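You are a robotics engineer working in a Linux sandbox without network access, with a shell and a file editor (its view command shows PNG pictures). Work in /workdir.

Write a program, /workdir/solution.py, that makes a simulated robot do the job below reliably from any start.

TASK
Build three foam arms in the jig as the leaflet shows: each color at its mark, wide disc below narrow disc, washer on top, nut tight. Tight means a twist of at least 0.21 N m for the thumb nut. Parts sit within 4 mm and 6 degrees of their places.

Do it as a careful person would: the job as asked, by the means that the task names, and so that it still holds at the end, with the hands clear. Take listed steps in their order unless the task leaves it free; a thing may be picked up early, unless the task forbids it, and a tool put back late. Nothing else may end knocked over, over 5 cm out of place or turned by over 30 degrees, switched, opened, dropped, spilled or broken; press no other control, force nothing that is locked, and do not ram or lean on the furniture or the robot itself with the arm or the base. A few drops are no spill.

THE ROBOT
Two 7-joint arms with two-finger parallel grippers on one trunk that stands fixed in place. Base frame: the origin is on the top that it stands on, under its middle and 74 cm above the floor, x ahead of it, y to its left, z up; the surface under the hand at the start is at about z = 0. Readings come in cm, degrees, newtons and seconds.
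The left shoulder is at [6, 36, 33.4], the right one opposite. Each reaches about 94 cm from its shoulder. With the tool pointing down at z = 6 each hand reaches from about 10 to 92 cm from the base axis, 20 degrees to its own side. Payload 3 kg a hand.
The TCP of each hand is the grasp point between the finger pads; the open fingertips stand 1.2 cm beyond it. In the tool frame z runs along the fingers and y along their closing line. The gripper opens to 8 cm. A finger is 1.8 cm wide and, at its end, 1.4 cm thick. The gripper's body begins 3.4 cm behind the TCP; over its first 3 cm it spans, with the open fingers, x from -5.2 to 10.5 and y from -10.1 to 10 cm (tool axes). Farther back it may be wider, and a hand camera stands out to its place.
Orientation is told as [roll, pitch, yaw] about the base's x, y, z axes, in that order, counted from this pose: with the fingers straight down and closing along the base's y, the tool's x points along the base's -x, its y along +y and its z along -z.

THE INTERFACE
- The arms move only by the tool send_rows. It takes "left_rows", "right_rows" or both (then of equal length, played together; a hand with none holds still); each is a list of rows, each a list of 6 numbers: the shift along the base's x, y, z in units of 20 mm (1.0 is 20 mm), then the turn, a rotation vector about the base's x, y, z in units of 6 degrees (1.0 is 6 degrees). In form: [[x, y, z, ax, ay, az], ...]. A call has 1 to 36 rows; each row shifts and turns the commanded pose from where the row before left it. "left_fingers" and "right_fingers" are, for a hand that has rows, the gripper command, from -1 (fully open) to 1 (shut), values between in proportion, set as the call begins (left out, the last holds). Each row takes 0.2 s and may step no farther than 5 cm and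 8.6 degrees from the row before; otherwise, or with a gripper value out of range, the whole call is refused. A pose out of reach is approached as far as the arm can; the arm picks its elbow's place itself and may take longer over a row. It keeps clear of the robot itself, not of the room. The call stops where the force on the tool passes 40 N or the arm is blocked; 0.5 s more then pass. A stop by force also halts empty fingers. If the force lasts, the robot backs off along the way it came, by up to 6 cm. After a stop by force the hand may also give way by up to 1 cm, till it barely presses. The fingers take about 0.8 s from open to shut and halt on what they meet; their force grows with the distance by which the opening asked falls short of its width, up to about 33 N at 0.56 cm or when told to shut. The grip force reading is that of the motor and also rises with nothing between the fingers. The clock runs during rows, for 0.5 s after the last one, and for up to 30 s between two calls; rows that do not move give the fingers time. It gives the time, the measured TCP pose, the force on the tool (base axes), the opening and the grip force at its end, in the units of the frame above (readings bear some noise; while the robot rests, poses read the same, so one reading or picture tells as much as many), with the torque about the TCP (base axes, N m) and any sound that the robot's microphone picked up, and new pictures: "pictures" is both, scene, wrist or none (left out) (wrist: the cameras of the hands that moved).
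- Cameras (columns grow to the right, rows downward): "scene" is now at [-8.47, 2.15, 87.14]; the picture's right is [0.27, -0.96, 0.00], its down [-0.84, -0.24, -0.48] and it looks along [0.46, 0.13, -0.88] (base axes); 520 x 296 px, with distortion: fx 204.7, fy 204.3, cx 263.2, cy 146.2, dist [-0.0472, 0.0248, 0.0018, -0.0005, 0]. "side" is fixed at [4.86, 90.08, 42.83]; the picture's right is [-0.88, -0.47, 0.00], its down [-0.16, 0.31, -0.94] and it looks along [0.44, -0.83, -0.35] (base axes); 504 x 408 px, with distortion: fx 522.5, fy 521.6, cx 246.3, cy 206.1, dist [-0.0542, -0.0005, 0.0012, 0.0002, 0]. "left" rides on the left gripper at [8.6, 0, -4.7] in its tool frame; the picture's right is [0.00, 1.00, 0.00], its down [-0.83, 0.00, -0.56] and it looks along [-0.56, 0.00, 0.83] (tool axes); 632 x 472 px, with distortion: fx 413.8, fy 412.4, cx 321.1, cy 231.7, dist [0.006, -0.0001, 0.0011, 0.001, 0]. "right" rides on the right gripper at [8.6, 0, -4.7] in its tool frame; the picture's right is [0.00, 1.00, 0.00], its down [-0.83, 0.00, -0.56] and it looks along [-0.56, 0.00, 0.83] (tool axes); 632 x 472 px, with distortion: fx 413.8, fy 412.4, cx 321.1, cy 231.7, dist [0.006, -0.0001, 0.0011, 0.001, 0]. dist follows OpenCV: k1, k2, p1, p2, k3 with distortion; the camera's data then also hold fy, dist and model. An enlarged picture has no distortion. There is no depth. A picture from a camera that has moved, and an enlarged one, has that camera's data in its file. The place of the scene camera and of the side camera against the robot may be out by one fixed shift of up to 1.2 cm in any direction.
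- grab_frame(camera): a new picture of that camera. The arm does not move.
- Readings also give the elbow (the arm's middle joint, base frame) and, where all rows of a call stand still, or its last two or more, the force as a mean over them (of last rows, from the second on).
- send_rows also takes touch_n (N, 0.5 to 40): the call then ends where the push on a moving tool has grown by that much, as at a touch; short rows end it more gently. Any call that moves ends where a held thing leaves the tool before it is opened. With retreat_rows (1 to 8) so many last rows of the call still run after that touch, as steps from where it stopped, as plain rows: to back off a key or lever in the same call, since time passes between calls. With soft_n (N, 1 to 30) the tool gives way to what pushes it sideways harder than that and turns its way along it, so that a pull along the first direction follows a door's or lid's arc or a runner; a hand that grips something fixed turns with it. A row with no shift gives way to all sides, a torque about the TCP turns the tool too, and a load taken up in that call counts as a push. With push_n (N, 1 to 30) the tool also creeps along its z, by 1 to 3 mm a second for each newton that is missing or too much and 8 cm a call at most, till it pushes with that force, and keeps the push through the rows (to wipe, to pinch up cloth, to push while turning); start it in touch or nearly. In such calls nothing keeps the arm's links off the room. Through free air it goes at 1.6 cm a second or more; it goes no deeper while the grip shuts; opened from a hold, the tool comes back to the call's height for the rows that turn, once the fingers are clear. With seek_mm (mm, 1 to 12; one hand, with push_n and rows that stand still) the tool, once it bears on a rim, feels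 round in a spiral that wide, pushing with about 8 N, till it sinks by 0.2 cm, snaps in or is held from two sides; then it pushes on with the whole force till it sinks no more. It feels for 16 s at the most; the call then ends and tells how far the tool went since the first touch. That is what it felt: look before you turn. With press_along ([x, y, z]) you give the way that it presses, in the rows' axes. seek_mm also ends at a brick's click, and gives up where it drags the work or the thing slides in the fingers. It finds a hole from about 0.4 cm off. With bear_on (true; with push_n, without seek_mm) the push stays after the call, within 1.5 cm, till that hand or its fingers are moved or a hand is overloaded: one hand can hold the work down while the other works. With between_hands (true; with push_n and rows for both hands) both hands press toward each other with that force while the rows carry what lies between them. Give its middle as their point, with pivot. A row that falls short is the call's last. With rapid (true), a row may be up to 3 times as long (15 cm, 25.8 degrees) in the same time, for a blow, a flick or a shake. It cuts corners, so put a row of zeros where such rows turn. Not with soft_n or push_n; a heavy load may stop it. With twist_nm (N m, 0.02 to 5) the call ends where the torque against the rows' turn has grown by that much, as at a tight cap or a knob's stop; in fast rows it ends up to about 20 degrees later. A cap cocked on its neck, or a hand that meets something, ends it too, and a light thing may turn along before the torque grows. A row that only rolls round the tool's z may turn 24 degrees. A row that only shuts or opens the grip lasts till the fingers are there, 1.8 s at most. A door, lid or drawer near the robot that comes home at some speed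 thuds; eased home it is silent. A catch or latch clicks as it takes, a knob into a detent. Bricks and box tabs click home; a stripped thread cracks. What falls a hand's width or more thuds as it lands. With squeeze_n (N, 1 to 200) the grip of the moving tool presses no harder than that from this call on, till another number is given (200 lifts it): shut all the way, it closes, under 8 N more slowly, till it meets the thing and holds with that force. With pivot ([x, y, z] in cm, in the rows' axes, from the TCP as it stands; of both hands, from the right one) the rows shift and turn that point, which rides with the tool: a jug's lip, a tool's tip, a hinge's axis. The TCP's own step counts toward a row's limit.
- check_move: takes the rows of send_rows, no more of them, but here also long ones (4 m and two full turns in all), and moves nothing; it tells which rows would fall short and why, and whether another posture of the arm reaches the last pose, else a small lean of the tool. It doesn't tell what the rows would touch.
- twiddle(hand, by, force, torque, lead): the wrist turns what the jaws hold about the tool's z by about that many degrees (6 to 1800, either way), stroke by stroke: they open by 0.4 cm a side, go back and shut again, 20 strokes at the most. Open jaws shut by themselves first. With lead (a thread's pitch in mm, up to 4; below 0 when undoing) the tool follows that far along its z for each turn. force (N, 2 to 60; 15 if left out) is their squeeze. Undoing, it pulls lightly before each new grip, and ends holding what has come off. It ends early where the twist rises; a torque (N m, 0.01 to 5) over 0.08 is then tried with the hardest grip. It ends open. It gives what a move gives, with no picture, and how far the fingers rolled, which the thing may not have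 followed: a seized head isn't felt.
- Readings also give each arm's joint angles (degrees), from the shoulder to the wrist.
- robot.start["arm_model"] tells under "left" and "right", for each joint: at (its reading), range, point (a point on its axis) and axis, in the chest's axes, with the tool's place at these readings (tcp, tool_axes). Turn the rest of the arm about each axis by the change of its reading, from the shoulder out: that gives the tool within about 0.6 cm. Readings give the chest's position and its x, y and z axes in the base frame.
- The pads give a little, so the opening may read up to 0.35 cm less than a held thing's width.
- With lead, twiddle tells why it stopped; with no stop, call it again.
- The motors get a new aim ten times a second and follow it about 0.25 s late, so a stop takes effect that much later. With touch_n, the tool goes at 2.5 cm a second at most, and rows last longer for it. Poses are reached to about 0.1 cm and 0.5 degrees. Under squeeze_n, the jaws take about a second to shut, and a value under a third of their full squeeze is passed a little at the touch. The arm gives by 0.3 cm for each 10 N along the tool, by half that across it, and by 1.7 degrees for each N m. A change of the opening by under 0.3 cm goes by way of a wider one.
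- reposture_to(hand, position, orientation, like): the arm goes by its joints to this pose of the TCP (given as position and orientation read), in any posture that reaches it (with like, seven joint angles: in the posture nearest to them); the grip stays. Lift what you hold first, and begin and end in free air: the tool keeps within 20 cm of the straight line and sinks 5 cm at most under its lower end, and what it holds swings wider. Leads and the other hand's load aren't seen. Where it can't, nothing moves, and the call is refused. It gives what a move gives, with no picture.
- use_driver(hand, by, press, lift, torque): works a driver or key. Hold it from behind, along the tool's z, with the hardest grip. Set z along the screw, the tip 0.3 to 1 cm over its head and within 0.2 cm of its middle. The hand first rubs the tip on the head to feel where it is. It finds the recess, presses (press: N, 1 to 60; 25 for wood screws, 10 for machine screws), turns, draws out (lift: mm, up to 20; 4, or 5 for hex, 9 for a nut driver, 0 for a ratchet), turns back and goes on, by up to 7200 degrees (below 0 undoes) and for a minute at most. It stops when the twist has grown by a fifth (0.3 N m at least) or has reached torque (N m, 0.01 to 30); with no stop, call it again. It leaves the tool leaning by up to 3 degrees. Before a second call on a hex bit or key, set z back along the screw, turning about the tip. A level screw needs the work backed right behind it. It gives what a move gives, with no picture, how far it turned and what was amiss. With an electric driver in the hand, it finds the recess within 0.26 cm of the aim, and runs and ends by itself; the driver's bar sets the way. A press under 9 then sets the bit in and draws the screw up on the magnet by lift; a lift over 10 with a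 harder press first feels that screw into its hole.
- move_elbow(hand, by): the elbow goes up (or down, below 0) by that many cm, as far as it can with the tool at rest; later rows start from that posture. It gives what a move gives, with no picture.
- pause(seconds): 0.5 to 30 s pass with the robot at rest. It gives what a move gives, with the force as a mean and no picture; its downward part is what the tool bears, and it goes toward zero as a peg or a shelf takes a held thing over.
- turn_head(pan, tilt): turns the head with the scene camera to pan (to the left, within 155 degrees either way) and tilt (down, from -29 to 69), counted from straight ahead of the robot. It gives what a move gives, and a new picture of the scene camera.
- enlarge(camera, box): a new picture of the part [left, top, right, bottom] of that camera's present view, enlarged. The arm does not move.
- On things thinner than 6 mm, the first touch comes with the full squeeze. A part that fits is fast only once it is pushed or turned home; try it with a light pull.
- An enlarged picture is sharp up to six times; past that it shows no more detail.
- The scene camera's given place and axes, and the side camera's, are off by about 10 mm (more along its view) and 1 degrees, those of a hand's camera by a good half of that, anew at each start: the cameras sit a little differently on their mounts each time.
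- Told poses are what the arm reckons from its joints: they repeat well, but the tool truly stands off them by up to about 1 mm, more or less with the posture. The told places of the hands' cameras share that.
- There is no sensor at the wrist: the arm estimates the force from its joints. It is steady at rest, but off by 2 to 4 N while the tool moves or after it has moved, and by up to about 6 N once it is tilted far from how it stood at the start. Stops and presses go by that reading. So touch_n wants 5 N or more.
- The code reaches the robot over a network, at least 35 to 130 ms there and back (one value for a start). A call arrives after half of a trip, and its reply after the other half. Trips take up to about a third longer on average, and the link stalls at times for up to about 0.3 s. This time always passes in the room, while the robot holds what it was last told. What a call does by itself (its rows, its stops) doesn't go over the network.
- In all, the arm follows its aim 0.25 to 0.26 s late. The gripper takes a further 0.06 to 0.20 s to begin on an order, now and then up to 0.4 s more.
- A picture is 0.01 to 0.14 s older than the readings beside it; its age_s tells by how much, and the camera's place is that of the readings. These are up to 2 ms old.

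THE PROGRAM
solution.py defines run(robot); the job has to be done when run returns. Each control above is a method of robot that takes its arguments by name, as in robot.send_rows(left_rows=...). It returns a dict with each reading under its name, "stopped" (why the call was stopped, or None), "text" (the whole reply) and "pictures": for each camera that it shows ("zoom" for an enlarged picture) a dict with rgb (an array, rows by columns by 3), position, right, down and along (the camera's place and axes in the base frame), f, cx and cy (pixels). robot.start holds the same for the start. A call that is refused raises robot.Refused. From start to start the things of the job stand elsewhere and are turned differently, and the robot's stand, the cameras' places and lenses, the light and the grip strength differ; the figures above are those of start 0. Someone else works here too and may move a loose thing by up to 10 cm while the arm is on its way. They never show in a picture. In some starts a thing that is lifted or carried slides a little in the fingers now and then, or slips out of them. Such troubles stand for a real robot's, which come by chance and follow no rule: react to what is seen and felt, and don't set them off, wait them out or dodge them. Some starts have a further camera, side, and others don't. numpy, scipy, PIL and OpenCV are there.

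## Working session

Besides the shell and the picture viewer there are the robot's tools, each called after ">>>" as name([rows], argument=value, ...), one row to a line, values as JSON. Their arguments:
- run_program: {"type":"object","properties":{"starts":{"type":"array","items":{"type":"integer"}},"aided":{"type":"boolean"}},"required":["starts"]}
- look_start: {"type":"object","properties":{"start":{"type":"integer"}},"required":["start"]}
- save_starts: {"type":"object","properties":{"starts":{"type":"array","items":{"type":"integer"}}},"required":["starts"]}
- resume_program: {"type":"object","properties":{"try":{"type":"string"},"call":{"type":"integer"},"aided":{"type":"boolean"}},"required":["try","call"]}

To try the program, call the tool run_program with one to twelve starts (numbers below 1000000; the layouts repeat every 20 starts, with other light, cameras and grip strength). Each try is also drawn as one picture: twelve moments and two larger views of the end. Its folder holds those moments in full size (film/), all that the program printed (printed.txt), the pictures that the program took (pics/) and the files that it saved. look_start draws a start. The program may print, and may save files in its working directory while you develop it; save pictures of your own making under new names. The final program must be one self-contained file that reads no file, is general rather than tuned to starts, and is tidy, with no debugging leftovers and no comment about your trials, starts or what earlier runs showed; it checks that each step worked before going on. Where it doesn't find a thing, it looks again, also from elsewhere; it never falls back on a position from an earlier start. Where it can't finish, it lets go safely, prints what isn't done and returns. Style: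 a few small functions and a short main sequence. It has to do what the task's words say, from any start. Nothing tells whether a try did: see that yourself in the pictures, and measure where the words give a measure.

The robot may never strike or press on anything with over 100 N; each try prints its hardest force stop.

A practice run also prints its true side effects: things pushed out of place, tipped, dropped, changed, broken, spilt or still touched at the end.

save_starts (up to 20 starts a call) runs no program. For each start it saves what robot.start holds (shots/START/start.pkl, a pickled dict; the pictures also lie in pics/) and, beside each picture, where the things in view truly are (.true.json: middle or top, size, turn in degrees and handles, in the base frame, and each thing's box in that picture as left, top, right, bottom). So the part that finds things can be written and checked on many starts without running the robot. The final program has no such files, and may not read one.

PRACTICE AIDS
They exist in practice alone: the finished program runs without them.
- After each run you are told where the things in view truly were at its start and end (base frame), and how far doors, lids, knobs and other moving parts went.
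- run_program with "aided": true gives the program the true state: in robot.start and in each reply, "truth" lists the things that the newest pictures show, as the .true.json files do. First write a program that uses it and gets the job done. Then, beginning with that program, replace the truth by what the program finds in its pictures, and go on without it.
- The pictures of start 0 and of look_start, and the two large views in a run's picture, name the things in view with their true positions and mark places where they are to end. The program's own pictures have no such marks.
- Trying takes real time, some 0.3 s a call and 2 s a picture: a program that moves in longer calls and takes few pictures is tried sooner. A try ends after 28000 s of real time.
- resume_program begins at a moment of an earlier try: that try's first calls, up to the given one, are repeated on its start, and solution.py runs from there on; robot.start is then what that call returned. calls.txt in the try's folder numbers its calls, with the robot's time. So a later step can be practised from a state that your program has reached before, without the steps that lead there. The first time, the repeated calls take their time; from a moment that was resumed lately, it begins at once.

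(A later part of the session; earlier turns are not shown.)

```bash
cd /workdir && cat src/a_base.py src/d_arm.py src/e_cell.py
```

```text
"""Builds three foam arms in the jig: spindles, wide discs, narrow discs, washers, nuts.

Lengths are in cm and angles in degrees. A pose is a position and a matrix of axes.
"""
import contextlib
import copy
import itertools
from dataclasses import dataclass

import cv2
import numpy as np
from scipy.ndimage import gaussian_filter1d, maximum_filter
from scipy.sparse.csgraph import dijkstra
from scipy.spatial.transform import Rotation

X, Y, UP = np.eye(3)
TOOL_DOWN = np.diag([-1.0, 1.0, -1.0])

# The kit. Heights count from the table; a spindle's stations count from its middle.
BOARD_TOP, PLATE_TOP, SOCKET_TOP, TIP_TOP = 1.2, 2.0, 4.4, 18.0
FLOORS = (  # the jig's plate, the board and the table: top, half depth, half width
    (PLATE_TOP, 4.5, 13.5), (BOARD_TOP, 17, 35), (0, 500, 500))
SOCKET_PITCH, LABEL_X, LEAFLET_LEAN = 9.0, -3.92, 31.0
FOOT, SLEEVE = (0.57, -8.0, -5.2), (1.09, -5.2, 0.5)  # radius, from, to
COLLAR, THREAD = (1.59, 0.5, 0.9), (0.37, 0.9, 7.7)
THREAD_LEAD, NUT_WHEEL = 0.125, 1.0
ROUND = {  # kind: radius, height
    'wide green disc': (2.9, 2.5), 'narrow green disc': (2.4, 2.5),
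    'wide blue disc': (2.6, 2.5), 'narrow blue disc': (2.1, 2.5),
    'wide pink disc': (2.3, 2.5), 'narrow pink disc': (1.8, 2.5),
    'washer': (1.6, 0.8), 'nut': (1.41, 1.4),
}
STEPS = {  # the leaflet's steps in order, with the height of each seated part's middle
    'spindle': 10.0, 'wide {} disc': 12.15, 'narrow {} disc': 14.65, 'washer': 16.3, 'nut': 17.4,
}
COLOURS = ('green', 'blue', 'pink')
CHROMA = {'green': (-0.72, -0.59), 'blue': (-0.72, 0.34), 'pink': (0.66, 0.24), 'grey': (0.0, 0.0)}


class Setback(Exception):
    """A step did not work and may be tried again."""


# ---------------------------------------------------------------- geometry

def unit(v):
    return v / np.maximum(np.linalg.norm(v, axis=-1, keepdims=True), 1e-9)


def turn(vector):
    """The matrix of a rotation vector."""
    return Rotation.from_rotvec(vector, degrees=True).as_matrix()


def turn_of(matrix):
    """The rotation vector of a matrix."""
    return Rotation.from_matrix(matrix).as_rotvec(degrees=True)


def angle(a, b):
    return np.degrees(np.arccos(np.clip(unit(a) @ unit(b), -1, 1)))


def swing(a, b):
    """The least rotation that takes direction a to direction b."""
    return turn(unit(np.cross(a, b)) * angle(a, b))


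def pointing_down(yaw, pitch=0.0):
    """Tool axes; a positive pitch raises the camera's side of the hand."""
    return turn(UP * yaw) @ turn(Y * pitch) @ TOOL_DOWN


# ---------------------------------------------------------------- the arms' shape and reach

PARKED = {  # the right arm waits high up, the left one at the side with its camera on the jig
    'right': (0, -30, 0, 85, 0, 125, 0), 'left': (-1, -67, -49, 131, -16, 108, -100)}
LINKS = np.array([  # spheres: joint, distance along its axis, distance along joint 6's, radius
    (2, 0, 0, 7.3), (3, -6.5, 0, 6.8), (3, 6.5, 0, 6.8), (4, -28, 0, 7), (4, -19, 0, 6.5),
    (4, -10, 6, 5.5), (4, 0, 8, 6), (4, 0, 0, 6.3), (6, -13, 0, 6.3), (6, -7, 0, 6), (6, -2.5, 0, 5.5)])
PALM = np.array(  # spheres in tool axes: x, y, z, radius
    [(x * (1.0 if abs(y) > 8 else 1.5), y, -4.9, 1.8) for x in (-1, 0, 1) for y in np.linspace(-8.4, 8.4, 11)]
    + [(0, y, -7.6, 3.6) for y in np.linspace(-7, 7, 5)]
    + [(-3.7, y, -4.9, 1.8) for y in (-1.5, 0, 1.5)]
    + [(8.3, y, -5.7, 2.7) for y in (-1, 1)] + [(5, 0, -7, 2.6), (10, 0, -8, 3)])
FINGER = np.array([(x, y, z, r) for x in (-0.6, 0.6) for y, z, r in
                   ((0.3, 0.9, 0.3), (1.15, 0.9, 0.3), (0.75, 0.2, 0.7))]
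                  + [(0, 1.1, -1, 1.15), (0, 1.6, -2.5, 1.6)])


def hand_spheres(opening):
    finger = FINGER + [0, opening / 2, 0, 0]
    return np.concatenate([PALM, finger, finger * [1, -1, 1, 1]])


def carried(spheres, places, axes):
    """The centres of spheres given in tool axes, for many tool poses."""
    return places[:, None] + spheres[:, :3] @ axes.transpose(0, 2, 1)


def rotation_vectors(matrices):
    sine = (matrices[:, [2, 0, 1], [1, 2, 0]] - matrices[:, [1, 2, 0], [2, 0, 1]]) / 2
    cosine = (np.trace(matrices, axis1=1, axis2=2) - 1) / 2
    return unit(sine) * np.arctan2(np.linalg.norm(sine, axis=1), cosine)[:, None]


def pose_in(readings, name):
    axes = Rotation.from_euler('xyz', readings[name + '_orientation'], degrees=True).as_matrix()
    return np.array(readings[name + '_position'], float), axes @ TOOL_DOWN


class Arm:
    """One arm's kinematics, and what is known of its hand camera."""

    def __init__(self, start, name):
        model, chest = start['arm_model'][name], np.array(start['chest position'])
        self.name, self.parked = name, np.array(PARKED[name], float)
        self.rest, (self.low, self.high) = np.array(model['at']), np.array(model['range']).T
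        self.points, self.hinges = np.array(model['point']) + chest, unit(np.array(model['axis']))
        self.sense = np.sign(self.hinges[0, 2])  # one arm is the mirror image of the other
        self.tcp, self.tool = np.array(model['tcp']) + chest, np.array(model['tool_axes']).T
        place, axes = pose_in(start, name)
        camera = start['pictures'][name]
        self.lens, self.sight = (camera['position'] - place) @ axes, np.array(camera['along']) @ axes
        self.mount, self.cast, self.jig = np.zeros(6), np.zeros(2), None

    def chain(self, joints):
        """For many postures: the tool's place and axes, and each joint's point and axis."""
        axes, shift = np.tile(np.eye(3), (len(joints), 1, 1)), np.zeros((len(joints), 3))
        points, hinges = [], []
        for point, hinge, bend in zip(self.points, self.hinges, np.radians(joints - self.rest).T):
            points.append(axes @ point + shift)
            hinges.append(axes @ hinge)
            cross, bend = np.cross(np.eye(3), hinge), bend[:, None, None]
            axes = axes @ (np.eye(3) + np.sin(bend) * cross + (1 - np.cos(bend)) * (cross @ cross))
            shift = points[-1] - axes @ point
        return axes @ self.tcp + shift, axes @ self.tool, np.stack(points, 1), np.stack(hinges, 1)

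    def solve(self, places, axes, joints, rounds, ease=0.0):
        """Postures for many poses, and which were reached; `ease` draws joints off their limits."""
        elbow = joints[:, 2]
        for left in range(rounds, 0, -1):
            tcp, tool, points, hinges = self.chain(joints)
            miss = np.c_[places - tcp, 20 * rotation_vectors(axes @ tool.transpose(0, 2, 1))]
            effect = np.concatenate([np.cross(hinges, tcp[:, None] - points), 20 * hinges], 2)
            wish = np.clip(joints, self.low + 25, self.high - 25) - joints
            wish[:, 2] = elbow - joints[:, 2]
            wish = np.radians(wish) * ease * (left > 6)
            rest = miss[:, :, None] - effect.transpose(0, 2, 1) @ wish[:, :, None]
            gram = effect.transpose(0, 2, 1) @ effect + 2 * np.eye(6)
            step = wish + (effect @ np.linalg.solve(gram, rest))[:, :, 0]
            step *= 0.4 / np.maximum(abs(step).max(1, keepdims=True), 0.4)
            joints = np.clip(joints + np.degrees(step), self.low + 2, self.high - 2)
        return joints, np.linalg.norm(miss, axis=1) < 0.05

    def seeds(self, places, twists):
        """Elbow-up postures that face the places, with given twists of elbow, forearm and wrist."""
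        away = places - self.points[0]
        joints = np.tile([0.0, 10, 0, 125, 0, 55, 0], (len(places), 1))
        joints[:, 2::2] = twists
        joints[:, 0] = np.degrees(np.arctan2(away[:, 1], away[:, 0])) * self.sense - twists[:, 0]
        return joints

    def links(self, joints):
        _, _, points, hinges = self.chain(joints)
        joint = LINKS[:, 0].astype(int)
        offsets = hinges[:, joint] * LINKS[:, 1:2] + hinges[:, 5:6] * LINKS[:, 2:3]
        return points[:, joint] + self.sense * offsets

    def strain(self, joints):
        """A cost for postures near a limit, reaching across or with a twisted elbow."""
        margin = np.minimum(joints - self.low, self.high - joints)
        across = np.maximum(joints[:, 0] - 30, 0)
        twist = np.where(abs(joints[:, 2]) < 75, abs(joints[:, 2]), np.inf)
        return ((np.maximum(18 - margin, 0) ** 2).sum(1) + across + twist) / 25


# ---------------------------------------------------------------- room to move

AMPLE = 9.0


def box(frame, middle, half):
    return frame.point(*middle), frame.axes, np.array(half, float), False


def post(middle, radius, half_height, axes=np.eye(3)):
    return np.array(middle, float), axes, np.array([radius, radius, half_height]), True


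def solids_of(part):
    return [post(part.centre + part.axis * (low + high) / 2, radius, (high - low) / 2, part.axes)
            for radius, low, high in part.sections()]


def floors(jig):
    return [box(jig, (-1, 0, top - 50), (half_x, half_y, 50)) for top, half_x, half_y in FLOORS]


def fixtures(jig, leaflet):
    """The sockets, the leaflet, and the walls ahead and to the right with room to spare."""
    panel = leaflet.point(0, 0, 0.5) + leaflet.axes @ LEAFLET_AXES @ [6, 0, 14.7]
    return [box(jig, (0, y, 0), (1.45, 1.45, SOCKET_TOP)) for y in SOCKETS] + [
        (panel, leaflet.axes @ LEAFLET_AXES, np.array([6.2, 21.3, 15.8]), False),
        box(leaflet, (14, 0, 0), (6, 21.3, 13)),
        box(jig, (88, 0, 0), (50, 500, 500)), box(jig, (0, -116, 0), (500, 50, 500))]


def cradle(spindle):
    """The two bars of the rack under a spindle that lies in it."""
    frame = Frame(spindle.centre * [1, 1, 0], np.degrees(np.arctan2(spindle.axis[1], spindle.axis[0])))
    return [box(frame, (station, 0, 0), (0.9, 3.3, 4.0)) for station in (-6.7, 4.5)]


def gaps(solids, centres, radii):
    """For each set of spheres, its least distance from the solids, as far as that matters."""
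    least = np.full(len(centres), AMPLE)
    low, high = centres.min((0, 1)), centres.max((0, 1))
    for middle, axes, half, is_round in solids:
        if np.linalg.norm(middle.clip(low, high) - middle) > np.linalg.norm(half) + radii.max() + AMPLE:
            continue
        x, y, z = np.moveaxis(abs((centres - middle) @ axes), -1, 0)
        over = np.array([np.hypot(x, y) - half[0], z - half[2]] if is_round
                        else [x - half[0], y - half[1], z - half[2]])
        distance = np.sqrt((np.maximum(over, 0) ** 2).sum(0)) + np.minimum(over.max(0), 0)
        least = np.minimum(least, (distance - radii).min(-1))
    return least


# ---------------------------------------------------------------- the robot and what it knows

STILL = [0.0] * 6
HOVER = 24.0


class Cell:
    """The robot, with one arm at work and the other parked, and the things around it."""

    def __init__(self, robot):
        self.robot, self.now = robot, robot.start
        self.arms = [Arm(robot.start, name) for name in ('right', 'left')]
        self.jig = Frame(np.array([36.0, 15, 0]), 0.0)  # until seen: the walls as near as may be
        self.leaflet, self.slots, self.marks = None, [], {}
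        self.outlook = None  # the whole view of the parked left hand
        self.loose, self.stacks, self.held = [], {colour: [] for colour in COLOURS}, None
        self.tried = []  # the routes of all grasps so far
        self.begun = None  # the colour and step for which a part was last picked up
        self.random = np.random.default_rng(0)

    def reading(self, name):
        return self.now[f'{self.arm.name}_{name}']

    def pose(self):
        return pose_in(self.now, self.arm.name)

    def joints(self):
        return np.array(self.reading('joint angles'), float)

    def call(self, control, **arguments):
        try:
            self.now = getattr(self.robot, control)(**arguments)
        except self.robot.Refused as refusal:
            raise Setback(f'{control} was refused: {refusal}') from None
        if self.held and self.reading('grip_width') < width_of(self.held.kind) - 0.8:
            kind, self.held = self.held.kind, None
            raise Setback(f'the {kind} slipped out of the fingers')

    def rows(self, rows, opening=None, **options):
        if opening is not None:
            options[self.arm.name + '_fingers'] = 1 - min(opening, 8) / 4
        options[self.arm.name + '_rows'] = [[float(value) for value in row] for row in rows]
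        self.call('send_rows', **options)

    def move(self, place, axes, step=4.8, **options):
        """Goes straight toward a pose."""
        here, now = self.pose()
        shift, rotation = place - here, turn_of(axes @ now.T)
        count = min(int(max(np.linalg.norm(shift) / step, np.linalg.norm(rotation) / 8)) + 1, 36)
        self.rows([np.r_[shift / 2, rotation / 6] / count] * count, **options)

    def go(self, place, axes, **options):
        """Goes straight to a pose, and checks that the hand got there."""
        self.move(place, axes, **options)
        (here, now), stopped = self.pose(), self.now['stopped']
        if (np.linalg.norm(place - here) > (0.3 if stopped else 0.8)
                or np.linalg.norm(turn_of(axes @ now.T)) > 3):
            raise Setback(f'the hand fell short of its aim ({stopped or "no stop"})')

    def grip(self, opening, squeeze=200):
        self.rows([STILL], opening, squeeze_n=squeeze)

    def look(self):
        """A picture of the hand camera; unless a part is held, the fingers are masked."""
        picture = self.robot.grab_frame(camera=self.arm.name)['pictures'][self.arm.name]
        return self.view_of(picture)

    def enlarge(self, view, point, radius):
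        """An enlarged picture of what lies within a radius of a point in the present view."""
        reply = self.robot.enlarge(camera=self.arm.name, box=view.area(point, radius))
        return self.view_of(reply['pictures']['zoom'])

    def look_across(self, point, radius):
        """An enlarged picture of a point over the jig, by the camera of the parked left hand."""
        reply = self.robot.enlarge(camera='left', box=self.outlook.area(point, radius))
        return View(reply['pictures']['zoom'], self.outlook.mount, self.outlook.cast)

    def view_of(self, picture):
        view, (place, axes) = View(picture, self.arm.mount, self.arm.cast), self.pose()
        finger = np.array([(x, self.reading('grip_width') / 2 + y, z) for x in (-1.2, 1.2)
                           for y, z in ((-0.2, 1.4), (1.7, 1.4), (-0.2, -3.4), (4, -3.4))])
        for side in () if self.held else (-1, 1):
            view.hide(place + finger * [1, side, 1] @ axes.T)
        return view

    def seated(self, colour, step):
        """The part of a step as it should sit, where the working arm reckons the jig to be."""
        jig = self.arm.jig or self.jig
        return Part(step.format(colour), jig.point(0, self.marks[colour], STEPS[step]), jig.axes)

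    def obstacles(self, arm, but=None):
        """What an arm must keep clear of, floors aside; `but` is a loose part or a stack's colour."""
        leaflets = [self.leaflet] if self.leaflet else [
            Frame(self.jig.point(17, y, 0), self.jig.yaw) for y in (-25, 5)]
        parts = [part for part in self.loose if part is not but] + [
            self.seated(colour, step) for colour in COLOURS if colour != but for step in self.stacks[colour]]
        other, = (each for each in self.arms if each is not arm)
        (links,), ((tcp,), (tool,), _, _) = other.links(other.parked[None]), other.chain(other.parked[None])
        return ([solid for leaflet in leaflets for solid in fixtures(self.jig, leaflet)]
                + [solid for slot in self.slots for solid in cradle(slot)]
                + [solid for part in parts for solid in solids_of(part)]
                + [post(each.points[0] * [1, 1, 0], 10.2, 42) for each in self.arms]
                + [post((0, 0, 0), 5, 90), post(other.points[0], 7.5, 13.5, turn(X * 90))]
                + [post(tcp - 5 * tool[:, 2], 11, 7, tool)]
                + [post(centre, radius, radius) for centre, radius in zip(links, LINKS[:, 3])])


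def width_of(kind):
    return 2 * (SLEEVE[0] if kind == 'spindle' else ROUND[kind][0])


# ---------------------------------------------------------------- choosing and making a way

@dataclass(eq=False)
class Route:
    """Tool axes and places: the arm travels to the first stop and goes on by straight moves."""
    cost: float
    axes: np.ndarray
    stops: list
    joints: np.ndarray = None
    arm: Arm = None


def hand_gaps(solids, routes, spheres):
    """For each route, the hand's least distance from the solids along it."""
    stops = np.array([route.stops for route in routes])
    stops = np.concatenate([stops] + [stops[:, 1:] + share * (stops[:, :-1] - stops[:, 1:])
                                      for share in (0.2, 0.5)], 1)
    axes = np.repeat([route.axes for route in routes], stops.shape[1], 0)
    centres = carried(spheres, stops.reshape(-1, 3), axes)
    return gaps(solids, centres, spheres[:, 3]).reshape(len(routes), -1).min(1)


def best_posture(cell, arm, routes, costs, solids, wound):
    """The cheapest of the routes that an arm can follow, with its posture at the first stop."""
    far_back = (arm.low[6] + arm.high[6]) / 2 - arm.sense * 140
    forearms = (0,) if routes[0].axes[2, 2] < -0.5 else (0, -110, 110)
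    twists = list(itertools.product((0, 35, -35), forearms, [far_back] if wound else (-150, -45, 60)))
    which = np.repeat(np.arange(len(routes)), len(twists))
    axes, costs = np.array([route.axes for route in routes])[which], costs[which]
    stops = np.array([route.stops for route in routes])[which].transpose(1, 0, 2)
    joints = arm.seeds(stops[-1], np.tile(twists, (len(routes), 1)))
    joints, _ = arm.solve(stops[-1], axes, joints, 35, ease=0.3)
    worst = np.zeros(len(which))
    for places in [*stops[:0:-1], *np.linspace(stops[1 % len(stops)], stops[0], 4)[1:]]:
        joints, reached = arm.solve(places, axes, joints, 5)
        gap = np.where(reached, gaps(solids, arm.links(joints), LINKS[:, 3]), -1)
        worst = np.maximum(worst, np.where(gap > 0, arm.strain(joints) + np.maximum(3 - gap, 0), np.inf))
    costs = costs + worst + (abs(joints - cell.joints()).max(1) / 150 if arm is cell.arm else 1.5)
    if wound:
        costs[abs(joints[:, 6] - far_back) > 9] = np.inf
    best = costs.argmin()
    route = routes[which[best]]
    return Route(costs[best], route.axes, route.stops, joints[best], arm)


def choose(cell, routes, opening, arms, but=None, wound=False):
    """The cheapest route that one of the arms can follow without touching anything, or None.

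    `wound` asks for the wrist to be turned far back, ready to tighten a nut.
    """
    routes = sorted(routes, key=lambda route: route.cost)
    best, spheres = Route(np.inf, None, None), hand_spheres(opening)
    touchable = floors(cell.jig) + [solid for step in cell.stacks.get(but, [])
                                    for solid in solids_of(cell.seated(but, step))]
    for first in range(0, len(routes), 48):
        if routes[first].cost + 2.5 > best.cost:
            break
        batch = routes[first:first + 48]
        batch = list(itertools.compress(batch, hand_gaps(touchable, batch, spheres) > 0.1))
        for arm in arms if batch else ():
            solids = cell.obstacles(arm, but)
            gap = hand_gaps(solids, batch, spheres)
            costs = np.array([route.cost for route in batch]) + 3 * np.maximum(1.0 - gap, 0)
            clear = gap > 0.1
            if clear.any():
                found = best_posture(cell, arm, list(itertools.compress(batch, clear)), costs[clear],
                                     solids + floors(cell.jig), wound)
                best = min(best, found, key=lambda route: route.cost)
    return best if best.arm else None


def clearances(cell, solids, joints):
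    """For many postures of the working arm: the tool's place, and the gap round arm, hand and load."""
    spheres = hand_spheres(8)
    if cell.held:
        load = cell.held.surface(16)
        spheres = np.r_[spheres, np.c_[load, np.full(len(load), 0.6)]]
    places, axes = cell.arm.chain(joints)[:2]
    return places, np.minimum(gaps(solids, carried(spheres, places, axes), spheres[:, 3]),
                              gaps(solids, cell.arm.links(joints), LINKS[:, 3]))


def can_swing(cell, solids, start, goal):
    """Whether the joints may go straight between two postures."""
    places, gap = clearances(cell, solids, np.linspace(start, goal, int(abs(goal - start).max() / 5) + 5))
    stray = np.linalg.norm(places - np.linspace(places[0], places[-1], len(places)), axis=1).max()
    sag, at_ends = min(places[[0, -1], 2]) - places[:, 2].min(), min(gap[[0, -1]])
    return gap.min() > min(2.5, at_ends / 2, at_ends - 0.3) and stray < 16 and sag < 3.5


def waypoints(cell, solids, start, goal):
    """Free postures above and around the straight way between two others."""
    between = np.linspace(start, goal, 7).repeat(16, 0)
    places, axes = cell.arm.chain(between)[:2]
    places[:, 2] = np.maximum(places[:, 2], HOVER) + cell.random.uniform(3, 22, len(places))
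    places[:, :2] += cell.random.normal(0, 5, (len(places), 2))
    joints = cell.arm.solve(places, axes, between + cell.random.normal(0, 6, between.shape), 8)[0]
    return joints[clearances(cell, solids, joints)[1] > 3]


def way_to(cell, goal):
    """Postures that lead to a goal, by way of others where the straight way is not clear."""
    start, solids = cell.joints(), cell.obstacles(cell.arm) + floors(cell.jig)
    if can_swing(cell, solids, start, goal):
        return [goal]
    nodes = np.r_[[start, goal], waypoints(cell, solids, start, goal)]
    lengths, known = (abs(nodes[:, None] - nodes).max(2) + 40) ** 1.3, set()
    lengths[0, 1] = lengths[1, 0] = np.inf
    for _ in range(300):
        distance, onward = dijkstra(lengths, indices=1, return_predecessors=True)
        if np.isinf(distance[0]):
            break
        way = [0]
        while way[-1] != 1:
            way.append(onward[way[-1]])
        for a, b in set(zip(way, way[1:])) - known:
            if not can_swing(cell, solids, nodes[a], nodes[b]):
                lengths[a, b] = lengths[b, a] = np.inf
                break
            known.add((a, b))
        else:
            return nodes[way[1:]]
    raise Setback('no clear way was found')


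def travel(cell, arm, goal):
    """Takes an arm to a posture, after parking the other one."""
    if arm is not cell.arm:
        travel(cell, cell.arm, cell.arm.parked)
        cell.arm = arm
    if abs(goal - cell.joints()).max() < 1:
        return
    for joints in way_to(cell, goal):
        (place,), (axes,) = arm.chain(joints[None])[:2]
        orientation = Rotation.from_matrix(axes @ TOOL_DOWN).as_euler('xyz', degrees=True)
        try:
            cell.call('reposture_to', hand=arm.name, position=place.tolist(),
                      orientation=orientation.tolist(), like=joints.tolist())
        except Setback:
            here, axes = cell.pose()
            cell.move(here + 5 * unit(cell.jig.point(0, 0, 45) - here), axes)
            raise
        if np.linalg.norm(cell.pose()[0] - place) > 1.5:
            raise Setback(f'the arm was held up: {cell.now["stopped"]}')


def rise(cell):
    """Lifts the hand straight up, clear of the parts or as far as the arm reaches."""
    place, axes = cell.pose()
    if place[2] < HOVER - 1:
        places = np.linspace(np.r_[place[:2], HOVER], place, 8)
        reached = cell.arm.solve(places, axes[None], np.tile(cell.joints(), (8, 1)), 12)[1]
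        cell.move(places[reached.argmax()], axes)
```

```bash
cd /workdir && cat src/b_vision.py src/c_things.py
```

```text
# ---------------------------------------------------------------- pictures and edge fits

class View:
    """A picture with its camera. `mount` corrects the told camera pose, in camera axes."""

    def __init__(self, picture, mount, cast):
        self.rgb = np.float32(picture['rgb'])
        self.told = (np.array(picture['position'], float),
                     np.array([picture['right'], picture['down'], picture['along']], float).T)
        self.focal = np.array([picture['f'], picture.get('fy', picture['f'])])
        self.middle = np.array([picture['cx'], picture['cy']])
        self.dist = picture.get('dist', np.zeros(5))
        self.cast = cast
        self.hidden = np.zeros(self.rgb.shape[:2], np.uint8)
        self.set_mount(mount)

    def set_mount(self, mount):
        (place, axes), self.mount = self.told, mount
        self.eye, self.axes = place + axes @ mount[:3], axes @ turn(mount[3:6])

    def project(self, points):
        local = (points - self.eye) @ self.axes
        flat = np.clip(local[..., :2] / np.maximum(local[..., 2:], 0.1), -3, 3)
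        x, y = flat[..., 0], flat[..., 1]
        k1, k2, p1, p2 = self.dist[:4]
        r2 = np.minimum(x * x + y * y, 1.5)
        gain = 1 + r2 * (k1 + r2 * k2) + 2 * (p1 * y + p2 * x)
        return np.stack([x * gain + p2 * r2, y * gain + p1 * r2], -1) * self.focal + self.middle

    def on_level(self, point, z):
        """The point on the same line of sight at another height."""
        return self.eye + (point - self.eye) * (z - self.eye[2]) / (point[2] - self.eye[2])

    def hide(self, points):
        cv2.fillConvexPoly(self.hidden, cv2.convexHull(np.int32(self.project(points))), 1)

    def scale(self, point):
        """Pixels per cm at a point."""
        return self.focal[0] / max((point - self.eye) @ self.axes[:, 2], 1.0)

    def area(self, point, radius):
        """The part of the picture, in its own proportions, that holds a ball round a point."""
        size = np.array(self.hidden.shape[::-1])
        half = np.clip(radius * self.scale(point) / size[1], 1 / 10, 1 / 2) * size
        middle = np.clip(self.project(point), half, size - half)
        return [int(round(edge)) for edge in (*(middle - half), *(middle + half))]

    def shows(self, pixels):
        """Which pixels lie in the picture and not behind the fingers."""
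        column, row = np.moveaxis(np.int32(np.round(pixels)), -1, 0)
        height, width = self.hidden.shape
        inside = (column > 1) & (column < width - 2) & (row > 1) & (row < height - 2)
        return inside & (self.hidden[row * inside, column * inside] == 0)

    def sample(self, pixels, image=None):
        grid = np.float32(pixels).reshape(-1, pixels.shape[-2], 2)
        image = self.rgb if image is None else image
        values = cv2.remap(image, grid, None, cv2.INTER_LINEAR, borderMode=cv2.BORDER_REPLICATE)
        return values.reshape(pixels.shape[:-1] + image.shape[2:])

    def chroma(self, rgb):
        """Log red and log blue against green, less the camera's colour cast."""
        log = np.log(rgb + 6)
        return log[..., [0, 2]] - log[..., 1:2] - self.cast


CONTRAST = np.float32([[0.33, 0.34, 0.33], [0.9, -0.9, 0], [0, -0.9, 0.9]]).T


def edge_profiles(view, pixels, normals, reach):
    """Edge strength at steps of half a pixel across an outline."""
    steps = np.arange(-np.ceil(reach) - 3, np.ceil(reach) + 3.1, 0.5)
    tangents = normals[:, ::-1] * [1, -1]
    across = pixels[:, None] + steps[:, None] * normals[:, None]
    rgb = np.mean([view.sample(across + side * tangents[:, None]) for side in (-1.5, 0, 1.5)], 0)
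    slope = gaussian_filter1d(rgb @ CONTRAST, 2.0, axis=1, order=1, mode='nearest')
    return steps, 2 * np.linalg.norm(slope, axis=2) / (rgb.mean((1, 2))[:, None] + 15)


def find_edges(view, points, tangents, reach):
    """For outline points: the pixel of the edge next to each, its normal and its strength."""
    pixels = view.project(points)
    normals = unit(view.project(points + 0.01 * tangents) - pixels)[:, ::-1] * [1, -1]
    reach = max(reach * view.scale(points.mean(0)), 1.5)
    steps, strength = edge_profiles(view, pixels, normals, reach)
    before, here, after = strength[:, :-2], strength[:, 1:-1], strength[:, 2:]
    steps = steps[1:-1]
    peaks = (here >= before) & (here > after) & (np.abs(steps) <= reach)
    merit = peaks * np.sqrt(here) * np.exp(-0.7 * (steps / reach) ** 2)
    best = np.arange(len(points)), merit.argmax(1)
    bend = np.minimum(before[best] - 2 * here[best] + after[best], -1e-9)
    offset = steps[best[1]] + np.clip(0.25 * (before[best] - after[best]) / bend, -0.25, 0.25)
    found = pixels + offset[:, None] * normals
    return found, normals, here[best] * peaks[best] * view.shows(found)


def fit(views, outline, guess, spread, reaches):
    """Moves a model until its outline lies on the pictures' edges.

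    outline(values, view) gives points, tangents and how well each can be seen. `spread`
    is how far each value may be from the guess, `reaches` how far each pass seeks edges.
    Returns the values and, for each view, the share of the outline that lies on an edge.
    """
    guess, spread = np.array(guess, float), np.array(spread, float)
    values, nudges = guess.copy(), np.diag(spread * 1e-3)
    for reach in reaches:
        slopes, misses, weights, slacks, shares = [], [], [], [], []
        for view in views:
            points, tangents, plain = outline(values, view)
            pixels = view.project(points)
            use = (plain > 0) & view.shows(pixels)
            if use.sum() < 8:
                shares.append(0.0)
                continue
            found, normals, strength = find_edges(view, points[use], tangents[use], reach)
            scale = view.scale(points[use].mean(0))
            moved = [view.project(outline(values + nudge, view)[0][use]) for nudge in nudges]
            slopes.append(((moved - pixels[use]) * normals).sum(2).T * 1e3)
            misses.append(((found - pixels[use]) * normals).sum(1))
            weights.append(np.clip(strength / 0.04, 0, 1) ** 2 * plain[use])
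            slacks.append(np.full(use.sum(), max(0.3 * reach * scale, 0.6)))
            shares.append(weights[-1] @ (abs(misses[-1]) < 0.7 + 0.025 * scale) / plain[use].sum())
        if not slopes:
            break
        slope, miss, weight, slack = map(np.concatenate, (slopes, misses, weights, slacks))
        step = np.zeros(len(values))
        for _ in range(6):
            trust = weight / (1 + ((miss - slope @ step) / slack) ** 2) ** 2 / (2 * slack) ** 2
            step = np.linalg.solve(slope.T * trust @ slope + np.eye(len(values)),
                                   slope.T * trust @ miss + (guess - values) / spread)
        values = values + step * spread
    return values, shares


def segment(start, end, count):
    """Points and tangents along a straight edge, short of its ends."""
    start, end = np.array(start, float), np.array(end, float)
    points = start + np.linspace(0.1, 0.9, count)[:, None] * (end - start)
    return points, np.tile(unit(end - start), (count, 1))


def rectangle(x, y, z, half_x, half_y, count):
    corners = [(x + a * half_x, y + b * half_y, z) for a, b in ((1, 1), (-1, 1), (-1, -1), (1, -1))]
    return [segment(corners[i - 1], corners[i], count) for i in range(4)]


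def joined(pieces):
    return tuple(map(np.concatenate, zip(*pieces)))


def ground_plan(view, middle, half_x, half_y, step, yaw=0.0):
    """Grid points on a level plane, and the picture's colour at each."""
    along_x, along_y = np.meshgrid(np.arange(-half_x, half_x + 1e-6, step),
                                   np.arange(-half_y, half_y + 1e-6, step), indexing='ij')
    points = middle + np.dstack([along_x, along_y, 0 * along_x]) @ turn(UP * yaw).T
    return points, view.sample(view.project(points))


# ---------------------------------------------------------------- the jig and the leaflet

@dataclass
class Frame:
    """A place on the table with a heading."""
    origin: np.ndarray
    yaw: float

    @property
    def axes(self):
        return turn(UP * self.yaw)

    def point(self, x, y, z):
        return self.origin + self.axes @ [x, y, z]


SOCKETS = (SOCKET_PITCH, 0.0, -SOCKET_PITCH)
JIG_EDGES = joined(rectangle(-1, 0, PLATE_TOP - 0.1, 4.5, 13.5, 20) + [
    edge for y in SOCKETS for edge in
    rectangle(0, y, SOCKET_TOP, 1.45, 1.45, 10) + rectangle(LABEL_X, y, PLATE_TOP, 1.02, 2.98, 10)])
LEAFLET_AXES = turn(Y * LEAFLET_LEAN)
LEAFLET_EDGES = joined([segment((0, -21, 0.5), (0, 21, 0.5), 30)] + [
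    segment((0, y, 0.5), (0, y, 0.5) + 22 * LEAFLET_AXES[:, 2], 40) for y in (-21, 21)])


def placed(edges, origin, yaw):
    points, tangents = (part @ turn(UP * yaw).T for part in edges)
    return points + origin, tangents, np.ones(len(points))


def spot_jig(view):
    """The rough place of the middle socket, by the grey plate with three labels, or None."""
    step = 0.25
    x, y = np.meshgrid(np.arange(-8, 8.1, step), np.arange(-15, 15.1, step), indexing='ij')
    label = (abs(x - LABEL_X) < 1) & (abs((y + 4.5) % SOCKET_PITCH - 4.5) < 3)
    pattern = np.float32(label | (abs(x + 1) > 4.5) | (abs(y) > 13.5))
    ahead = view.on_level(view.eye + view.axes[:, 2], PLATE_TOP)
    best, jig = 0.65, None
    for yaw in range(-40, 41, 4):
        points, rgb = ground_plan(view, ahead, 28, 36, step, yaw)
        chroma = view.chroma(cv2.blur(rgb, (3, 3)))
        vivid = np.where(np.linalg.norm(chroma, axis=2) > 0.55, 0.45, chroma @ [1, -1])
        match = cv2.matchTemplate(np.float32(vivid), pattern, cv2.TM_CCOEFF_NORMED)
        row, column = np.unravel_index(match.argmax(), match.shape)
        if match.max() > best:
            middle = points[row + x.shape[0] // 2, column + x.shape[1] // 2]
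            best, jig = match.max(), Frame(middle * [1, 1, 0], yaw)
    return jig


def fit_jig(views, jig, mount, spreads, reaches):
    """Fits the camera's mount and the jig's pose, each within its spread; also gives the worst share."""
    def outline(values, view):
        view.set_mount(values[:6])
        return placed(JIG_EDGES, values[6:9], values[9])

    values, shares = fit(views, outline, np.r_[mount, jig.origin, jig.yaw],
                         np.r_[[spreads[0]] * 6, spreads[1] * np.array([1, 1, 0.03, 3])], reaches)
    for view in views:
        view.set_mount(values[:6])
    return Frame(values[6:9], values[9]), values[:6], min(shares)


def fit_mount(views, jig, random):
    """The jig and the camera's mount that agree with views from several sides."""
    reaches = (3, 3, 2, 2, 1.5, 1, 1, 0.7, 0.4, 0.2, 0.2, 0.1, 0.1, 0.05)
    for spread in np.linspace(0, 1.5, 25):
        shift = random.normal(0, spread, 3)
        guess = Frame(jig.origin + views[0].told[1] @ shift * [1, 1, 0], jig.yaw)
        found, mount, _ = fit_jig(views, guess, np.r_[shift, 0, 0, 0], (1, 1), reaches)
        if all(fit_jig([view], found, mount, (0.05, 0.05), NEAR_SEARCH[2:])[2] > 0.6 for view in views):
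            return found, mount
    raise Setback('the jig was not made out clearly')


def patch_chroma(view, jig, x, y, half_x, half_y):
    rgb = ground_plan(view, jig.point(x, y, PLATE_TOP), half_x, half_y, 0.2, jig.yaw)[1]
    return np.median(view.chroma(rgb), (0, 1))


def colour_cast(view, jig):
    """The camera's colour cast, from the bluish grey of the jig's plate."""
    return view.cast + patch_chroma(view, jig, 0, 0, 3, 13) - [-0.035, 0.05]


def read_marks(view, jig):
    """For each colour, how far along the jig the socket at its label lies."""
    def colour_at(y):
        seen = patch_chroma(view, jig, LABEL_X, y, 0.8, 2.6)
        return max(COLOURS, key=lambda colour: unit(np.array(CHROMA[colour])) @ seen)

    return {colour_at(y): y for y in SOCKETS}


def fit_leaflet(views, jig):
    """The middle of the leaflet's lower edge, sought behind the board."""
    def outline(values, _):
        return placed(LEAFLET_EDGES, [*values[:2], 0], values[2])

    fits = [fit(views, outline, [*jig.point(17.8, y, 0)[:2], jig.yaw], [1, 2, 2], (1.2, 0.8, 0.4, 0.2))
            for y in np.arange(-9, 10, 1.5)]
    (x, y, yaw), _ = max(fits, key=lambda found: sum(found[1]))
    return Frame(np.array([x, y, 0]), yaw)


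# ---------------------------------------------------------------- the parts and their outlines

@dataclass(eq=False)
class Part:
    """A part's z runs along its hole; a spindle's runs from its foot to its tip."""
    kind: str
    centre: np.ndarray
    axes: np.ndarray
    share: float = 0.0

    @property
    def axis(self):
        return self.axes[:, 2]

    @property
    def tilt(self):
        return min(angle(self.axis, UP), angle(self.axis, -UP))

    def moved(self, shift, rotation):
        return Part(self.kind, self.centre + shift, turn(rotation) @ self.axes)

    def out_of(self, place, axes):
        """The part in base axes, if it was given in those of a pose."""
        return Part(self.kind, place + axes @ self.centre, axes @ self.axes, self.share)

    def into(self, place, axes):
        return self.out_of(-place @ axes, axes.T)

    def sections(self):
        """The part as cylinders: radius, from, to."""
        if self.kind == 'spindle':
            return [FOOT, SLEEVE, COLLAR, THREAD]
        radius, height = ROUND[self.kind]
        return [(radius, -height / 2, height / 2)]

    def surface(self, every=4):
        return self.centre + np.concatenate([
            radius * CIRCLE[::every] + UP * z for radius, low, high in self.sections()
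            for z in np.linspace(low, high, int(high - low) + 2)]) @ self.axes.T

    def bottom(self):
        return self.surface()[:, 2].min()


CIRCLE = np.array([[np.cos(a), np.sin(a), 0] for a in np.arange(64) * np.pi / 32])


def rim(eye, radius, z, outward, every=1, weight=1.0):
    """The circle at one end of a cylinder about z; `outward` is the way that its face looks."""
    ring = CIRCLE[::every]
    facing = ((eye[2] - z) * outward > 0) | (ring @ eye > radius)
    return radius * ring + UP * z, ring[:, [1, 0, 2]] * [-1, 1, 0], facing * weight


def flanks(eye, radius, low, high, count, weight=1.0):
    """The two straight sides of a cylinder about z."""
    distance = max(np.hypot(*eye[:2]), 1e-6)
    limb = np.arccos(min(radius / distance, 1)) * np.array([-1, 1]) + np.arctan2(eye[1], eye[0])
    plain = np.full(count, weight * (distance > 1.5 * radius))
    return [(*segment((x, y, low), (x, y, high), count), plain)
            for x, y in zip(radius * np.cos(limb), radius * np.sin(limb))]


def behind(points, eye, radius, z):
    """Which points a disc at height z hides from the eye."""
    share = (z - points[:, 2]) / (eye[2] - points[:, 2] + 1e-9)
    crossing = points[:, :2] + share[:, None] * (eye[:2] - points[:, :2])
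    return (share > 1e-3) & (share < 1) & (np.linalg.norm(crossing, axis=1) < radius + 0.05)


def round_outline(kind, eye):
    """Both rims, the sides and the hole; seen from above, the lower edges fade into shadow."""
    radius, height = ROUND[kind]
    way = np.copysign(1, eye[2])
    depth, bore, sunk = (NUT_WHEEL, 0.47, 0) if kind == 'nut' else (height, 0.44, 0.1)
    near, far = way * height / 2, way * (height / 2 - depth)
    open_to_eye = abs(eye[2] - near) > 0.55 * np.hypot(*eye[:2])
    faint = (0.6 if 'disc' in kind else 0.3) if open_to_eye else 1
    return joined([rim(eye, radius, near, way), rim(eye, radius, far, -way, 1, faint),
                   rim(eye, bore, near - way * sunk, way, 2, 0.7 * open_to_eye)]
                  + flanks(eye, radius, far, near, 14, faint * (0.7 if open_to_eye else 2)))


def foot_edges(eye):
    """The long edges and the end of a spindle's square foot."""
    half, low, high = FOOT
    pieces = []
    for a, b in ((X, Y), (Y, -X), (-X, -Y), (-Y, X)):
        corner, seen = half * (a + b), (eye @ a > half, eye @ b > half)
        pieces.append((*segment(corner + UP * low, corner + UP * high, 8), np.full(8, 0.7 * any(seen))))
        pieces.append((*segment(corner + UP * low, half * (a - b) + UP * low, 4), np.full(4, 0.7 * seen[0])))
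    return pieces


def spindle_outline(eye):
    points, tangents, plain = joined(
        flanks(eye, *SLEEVE, 20) + flanks(eye, *THREAD, 20) + foot_edges(eye)
        + [rim(eye, SLEEVE[0], SLEEVE[1], -1, 2), rim(eye, COLLAR[0], COLLAR[1], -1, 2),
           rim(eye, COLLAR[0], COLLAR[2], 1, 2), rim(eye, 0.3, 8.0, 1, 8)])
    for radius, z in ((COLLAR[0], COLLAR[1]), (COLLAR[0], COLLAR[2]), SLEEVE[:2]):
        plain[behind(points, eye, radius, z)] = 0
    return points, tangents, plain


def outline_of(part, view):
    eye = (view.eye - part.centre) @ part.axes
    points, tangents, plain = (spindle_outline(eye) if part.kind == 'spindle'
                               else round_outline(part.kind, eye))
    return points @ part.axes.T + part.centre, tangents @ part.axes.T, plain


WIDE_SEARCH, NEAR_SEARCH = (0.8, 0.5, 0.3, 0.15, 0.08), (0.35, 0.25, 0.15, 0.08, 0.05)


def fit_part(view, part, shifts, turns, reaches):
    """Fits a part that may shift by about the given vectors and turn by the given turns."""
    shifts, turns = np.reshape(shifts, (-1, 3)), np.reshape(turns, (-1, 3))

    def posed(values):
        return part.moved(values[:len(shifts)] @ shifts, values[len(shifts):] @ turns)

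    count = len(shifts) + len(turns)
    values, shares = fit([view], lambda values, _: outline_of(posed(values), view),
                         np.zeros(count), np.ones(count), reaches)
    fitted = posed(values)
    fitted.share = shares[0]
    return fitted


def best_of(parts):
    return max(parts, key=lambda part: part.share)


def polished(view, part, shift, tilt):
    """A doubtful fit, or the best of those begun at random around it."""
    random = np.random.default_rng(0)
    for _ in range(16):
        if not 0.35 < part.share < 0.88 or not has_colour(view, part):
            break
        shifts, turns = shift * np.eye(3), tilt * part.axes.T[:2]
        trial = part.moved(random.normal(size=3) @ shifts, random.normal(size=2) @ turns)
        part = best_of([part, fit_part(view, trial, shifts, turns, WIDE_SEARCH[1:])])
    return part


# ---------------------------------------------------------------- finding loose parts

PLAN_STEP, PLAN_LEVEL = 0.2, 2.4
LEVEL_SHIFTS = 0.6 * np.array([X, Y])


def hue_of(kind):
    return kind.split()[1] if 'disc' in kind else 'grey'


def likeness(view, rgb, kind):
    """How much colours look like a kind of part, up to a constant."""
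    off = np.linalg.norm(view.chroma(rgb) - CHROMA[hue_of(kind)], axis=-1)
    if 'disc' in kind:
        return np.float32(np.exp(-0.5 * (off / 0.25) ** 2))
    light = np.log(rgb.mean(-1) + 6) * (-1 if kind == 'nut' else 1)
    return np.float32(0.6 * np.exp(-0.5 * (off / 0.14) ** 2) + 0.8 * light)


def shifted(plan, offset):
    shift = np.float32([[1, 0, -offset[1] / PLAN_STEP], [0, 1, -offset[0] / PLAN_STEP]])
    return cv2.warpAffine(plan, shift, plan.shape[::-1], borderMode=cv2.BORDER_REPLICATE)


def peaks(response, least, most):
    top = np.flatnonzero((response == maximum_filter(response, 15)) & (response > least))
    return top[np.argsort(-response.flat[top])][:most]


def blobs(like, usable, radius):
    """Where in a ground plan a patch of some size stands out all round."""
    inner = cv2.GaussianBlur(cv2.morphologyEx(like, cv2.MORPH_CLOSE, np.ones((7, 7))), (0, 0), 2.5)
    outer = np.sort([shifted(like, way * (radius + 0.9)) for way in CIRCLE[::4]], 0)[8:15].mean(0)
    return peaks(cv2.GaussianBlur(inner - outer, (0, 0), 2) * usable, 0.16, 14)


def bars(like, usable):
    """Where in a ground plan a bar like a spindle's sleeve stands out, and along which way."""
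    ways, responses = CIRCLE[:32:2], []
    for way in ways:
        along = np.mean([shifted(like, way * t) for t in np.linspace(-2.4, 2.4, 7)], 0)
        beside = [shifted(along, np.cross(UP, way) * t) for t in (-1.9, 1.9, -0.6, 0.6)]
        responses.append(np.minimum(*beside[2:]) - np.maximum(*beside[:2]))
    response = cv2.GaussianBlur(np.max(responses, 0), (0, 0), 2) * usable
    return [(at, ways[np.argmax(responses, 0).flat[at]]) for at in peaks(response, 0.25, 8)]


def resting(view, kind, point, axes, level):
    """A part on the line of sight through a point, with its lowest point at a level."""
    height = level - Part(kind, np.zeros(3), axes).bottom()
    return Part(kind, view.on_level(point, height), axes)


def has_colour(view, part):
    """Whether the part's face has the colour of its kind, and is dark or light as it should be."""
    radius, low, high = SLEEVE if part.kind == 'spindle' else part.sections()[0]
    middle = part.centre + part.axis * (low + high) / 2
    inner, outer = (view.sample(view.project(middle + CIRCLE * size))
                    for size in (0.6 * radius, radius + 1.2))
    off = np.linalg.norm(np.median(view.chroma(inner), 0) - CHROMA[hue_of(part.kind)])
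    if part.kind in ('washer', 'nut'):
        return off < 0.2 and (np.median(inner) < np.median(outer)) == (part.kind == 'nut')
    return off < (0.25 if part.kind == 'spindle' else 0.35)


def levels_near(jig, point):
    """The heights of the floors that a part seen at a point may lie on."""
    x, y, _ = abs((point - jig.point(-1, 0, 0)) @ jig.axes)
    return {next(top for top, half_x, half_y in FLOORS if x < half_x + slack and y < half_y + slack)
            for slack in (-1, 2)}


def fit_round(view, kind, point, levels):
    """The pose that best explains a blob: flat if that fits, else leaning or on its side."""
    flat = best_of([fit_part(view, resting(view, kind, point, np.eye(3), level),
                             LEVEL_SHIFTS, [], WIDE_SEARCH) for level in levels])
    if flat.share > 0.9:
        return flat
    leans = ([np.eye(3)] + [turn(way * lean) for way in CIRCLE[::8] for lean in (25, 50)]
             + [turn(way * 90) for way in CIRCLE[:32:8]])
    fits = [fit_part(view, resting(view, kind, point, axes, 0.5), np.diag([0.6, 0.6, 0.5]),
                     15 * axes.T[:2], WIDE_SEARCH) for axes in leans]
    tilted = best_of([polished(view, part, 0.35, 12) for part in sorted(fits, key=lambda part: -part.share)[:2]])
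    return tilted if tilted.share > max(flat.share + 0.06, 0.75) else flat


def lying_axes(way):
    """A spindle's axes as it lies in the rack, on a flat of its foot."""
    return np.array([np.cross(UP, way), UP, way]).T


def fit_spindle(view, point, way):
    """The pose of a lying spindle whose sleeve is seen at a point, running roughly one way."""
    sleeve, fits = view.on_level(point, 3.2), []
    for yaw in (0, 12, -12, 24, -24):
        along = turn(UP * yaw) @ way
        fits += [fit_part(view, Part('spindle', sleeve + ahead * to_tip, lying_axes(to_tip)),
                          0.6 * np.eye(3), [6 * UP, 3 * np.cross(UP, along)], (1.0,) + WIDE_SEARCH)
                 for to_tip in (along, -along) for ahead in (1.5, 2.5, 3.5, 4.5)]
        if best_of(fits).share > 0.75:
            break
    return polished(view, best_of(fits), 0.3, 2)


def sightings(view, is_free):
    """Guesses at what lies in a picture: a kind, a point and, for a spindle, its direction."""
    points, rgb = ground_plan(view, view.on_level(view.eye + view.axes[:, 2], PLAN_LEVEL), 28, 36, PLAN_STEP)
    usable = view.shows(view.project(points)) & is_free(points)
    points = points.reshape(-1, 3)

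    def like(kind):
        return cv2.GaussianBlur(likeness(view, rgb, kind), (0, 0), 0.8)

    for kind in [f'wide {colour} disc' for colour in COLOURS]:
        yield from ((kind, points[at], None) for at in blobs(like(kind), usable, ROUND[kind][0]))
    yield from (('spindle', points[at], way) for at, way in bars(like('spindle'), usable))
    for kind in ('washer', 'nut'):
        yield from ((kind, points[at], None) for at in blobs(like(kind), usable, ROUND[kind][0]))


def identify(view, jig, kind, point, way):
    """The part at a sighting in an enlarged picture, or None."""
    if kind == 'spindle':
        part = fit_spindle(view, point, way)
    else:
        part = best_of([fit_round(view, name, point, levels_near(jig, point))
                        for name in {kind, kind.replace('wide', 'narrow')}])
    return part if part.share > 0.68 and has_colour(view, part) else None
```

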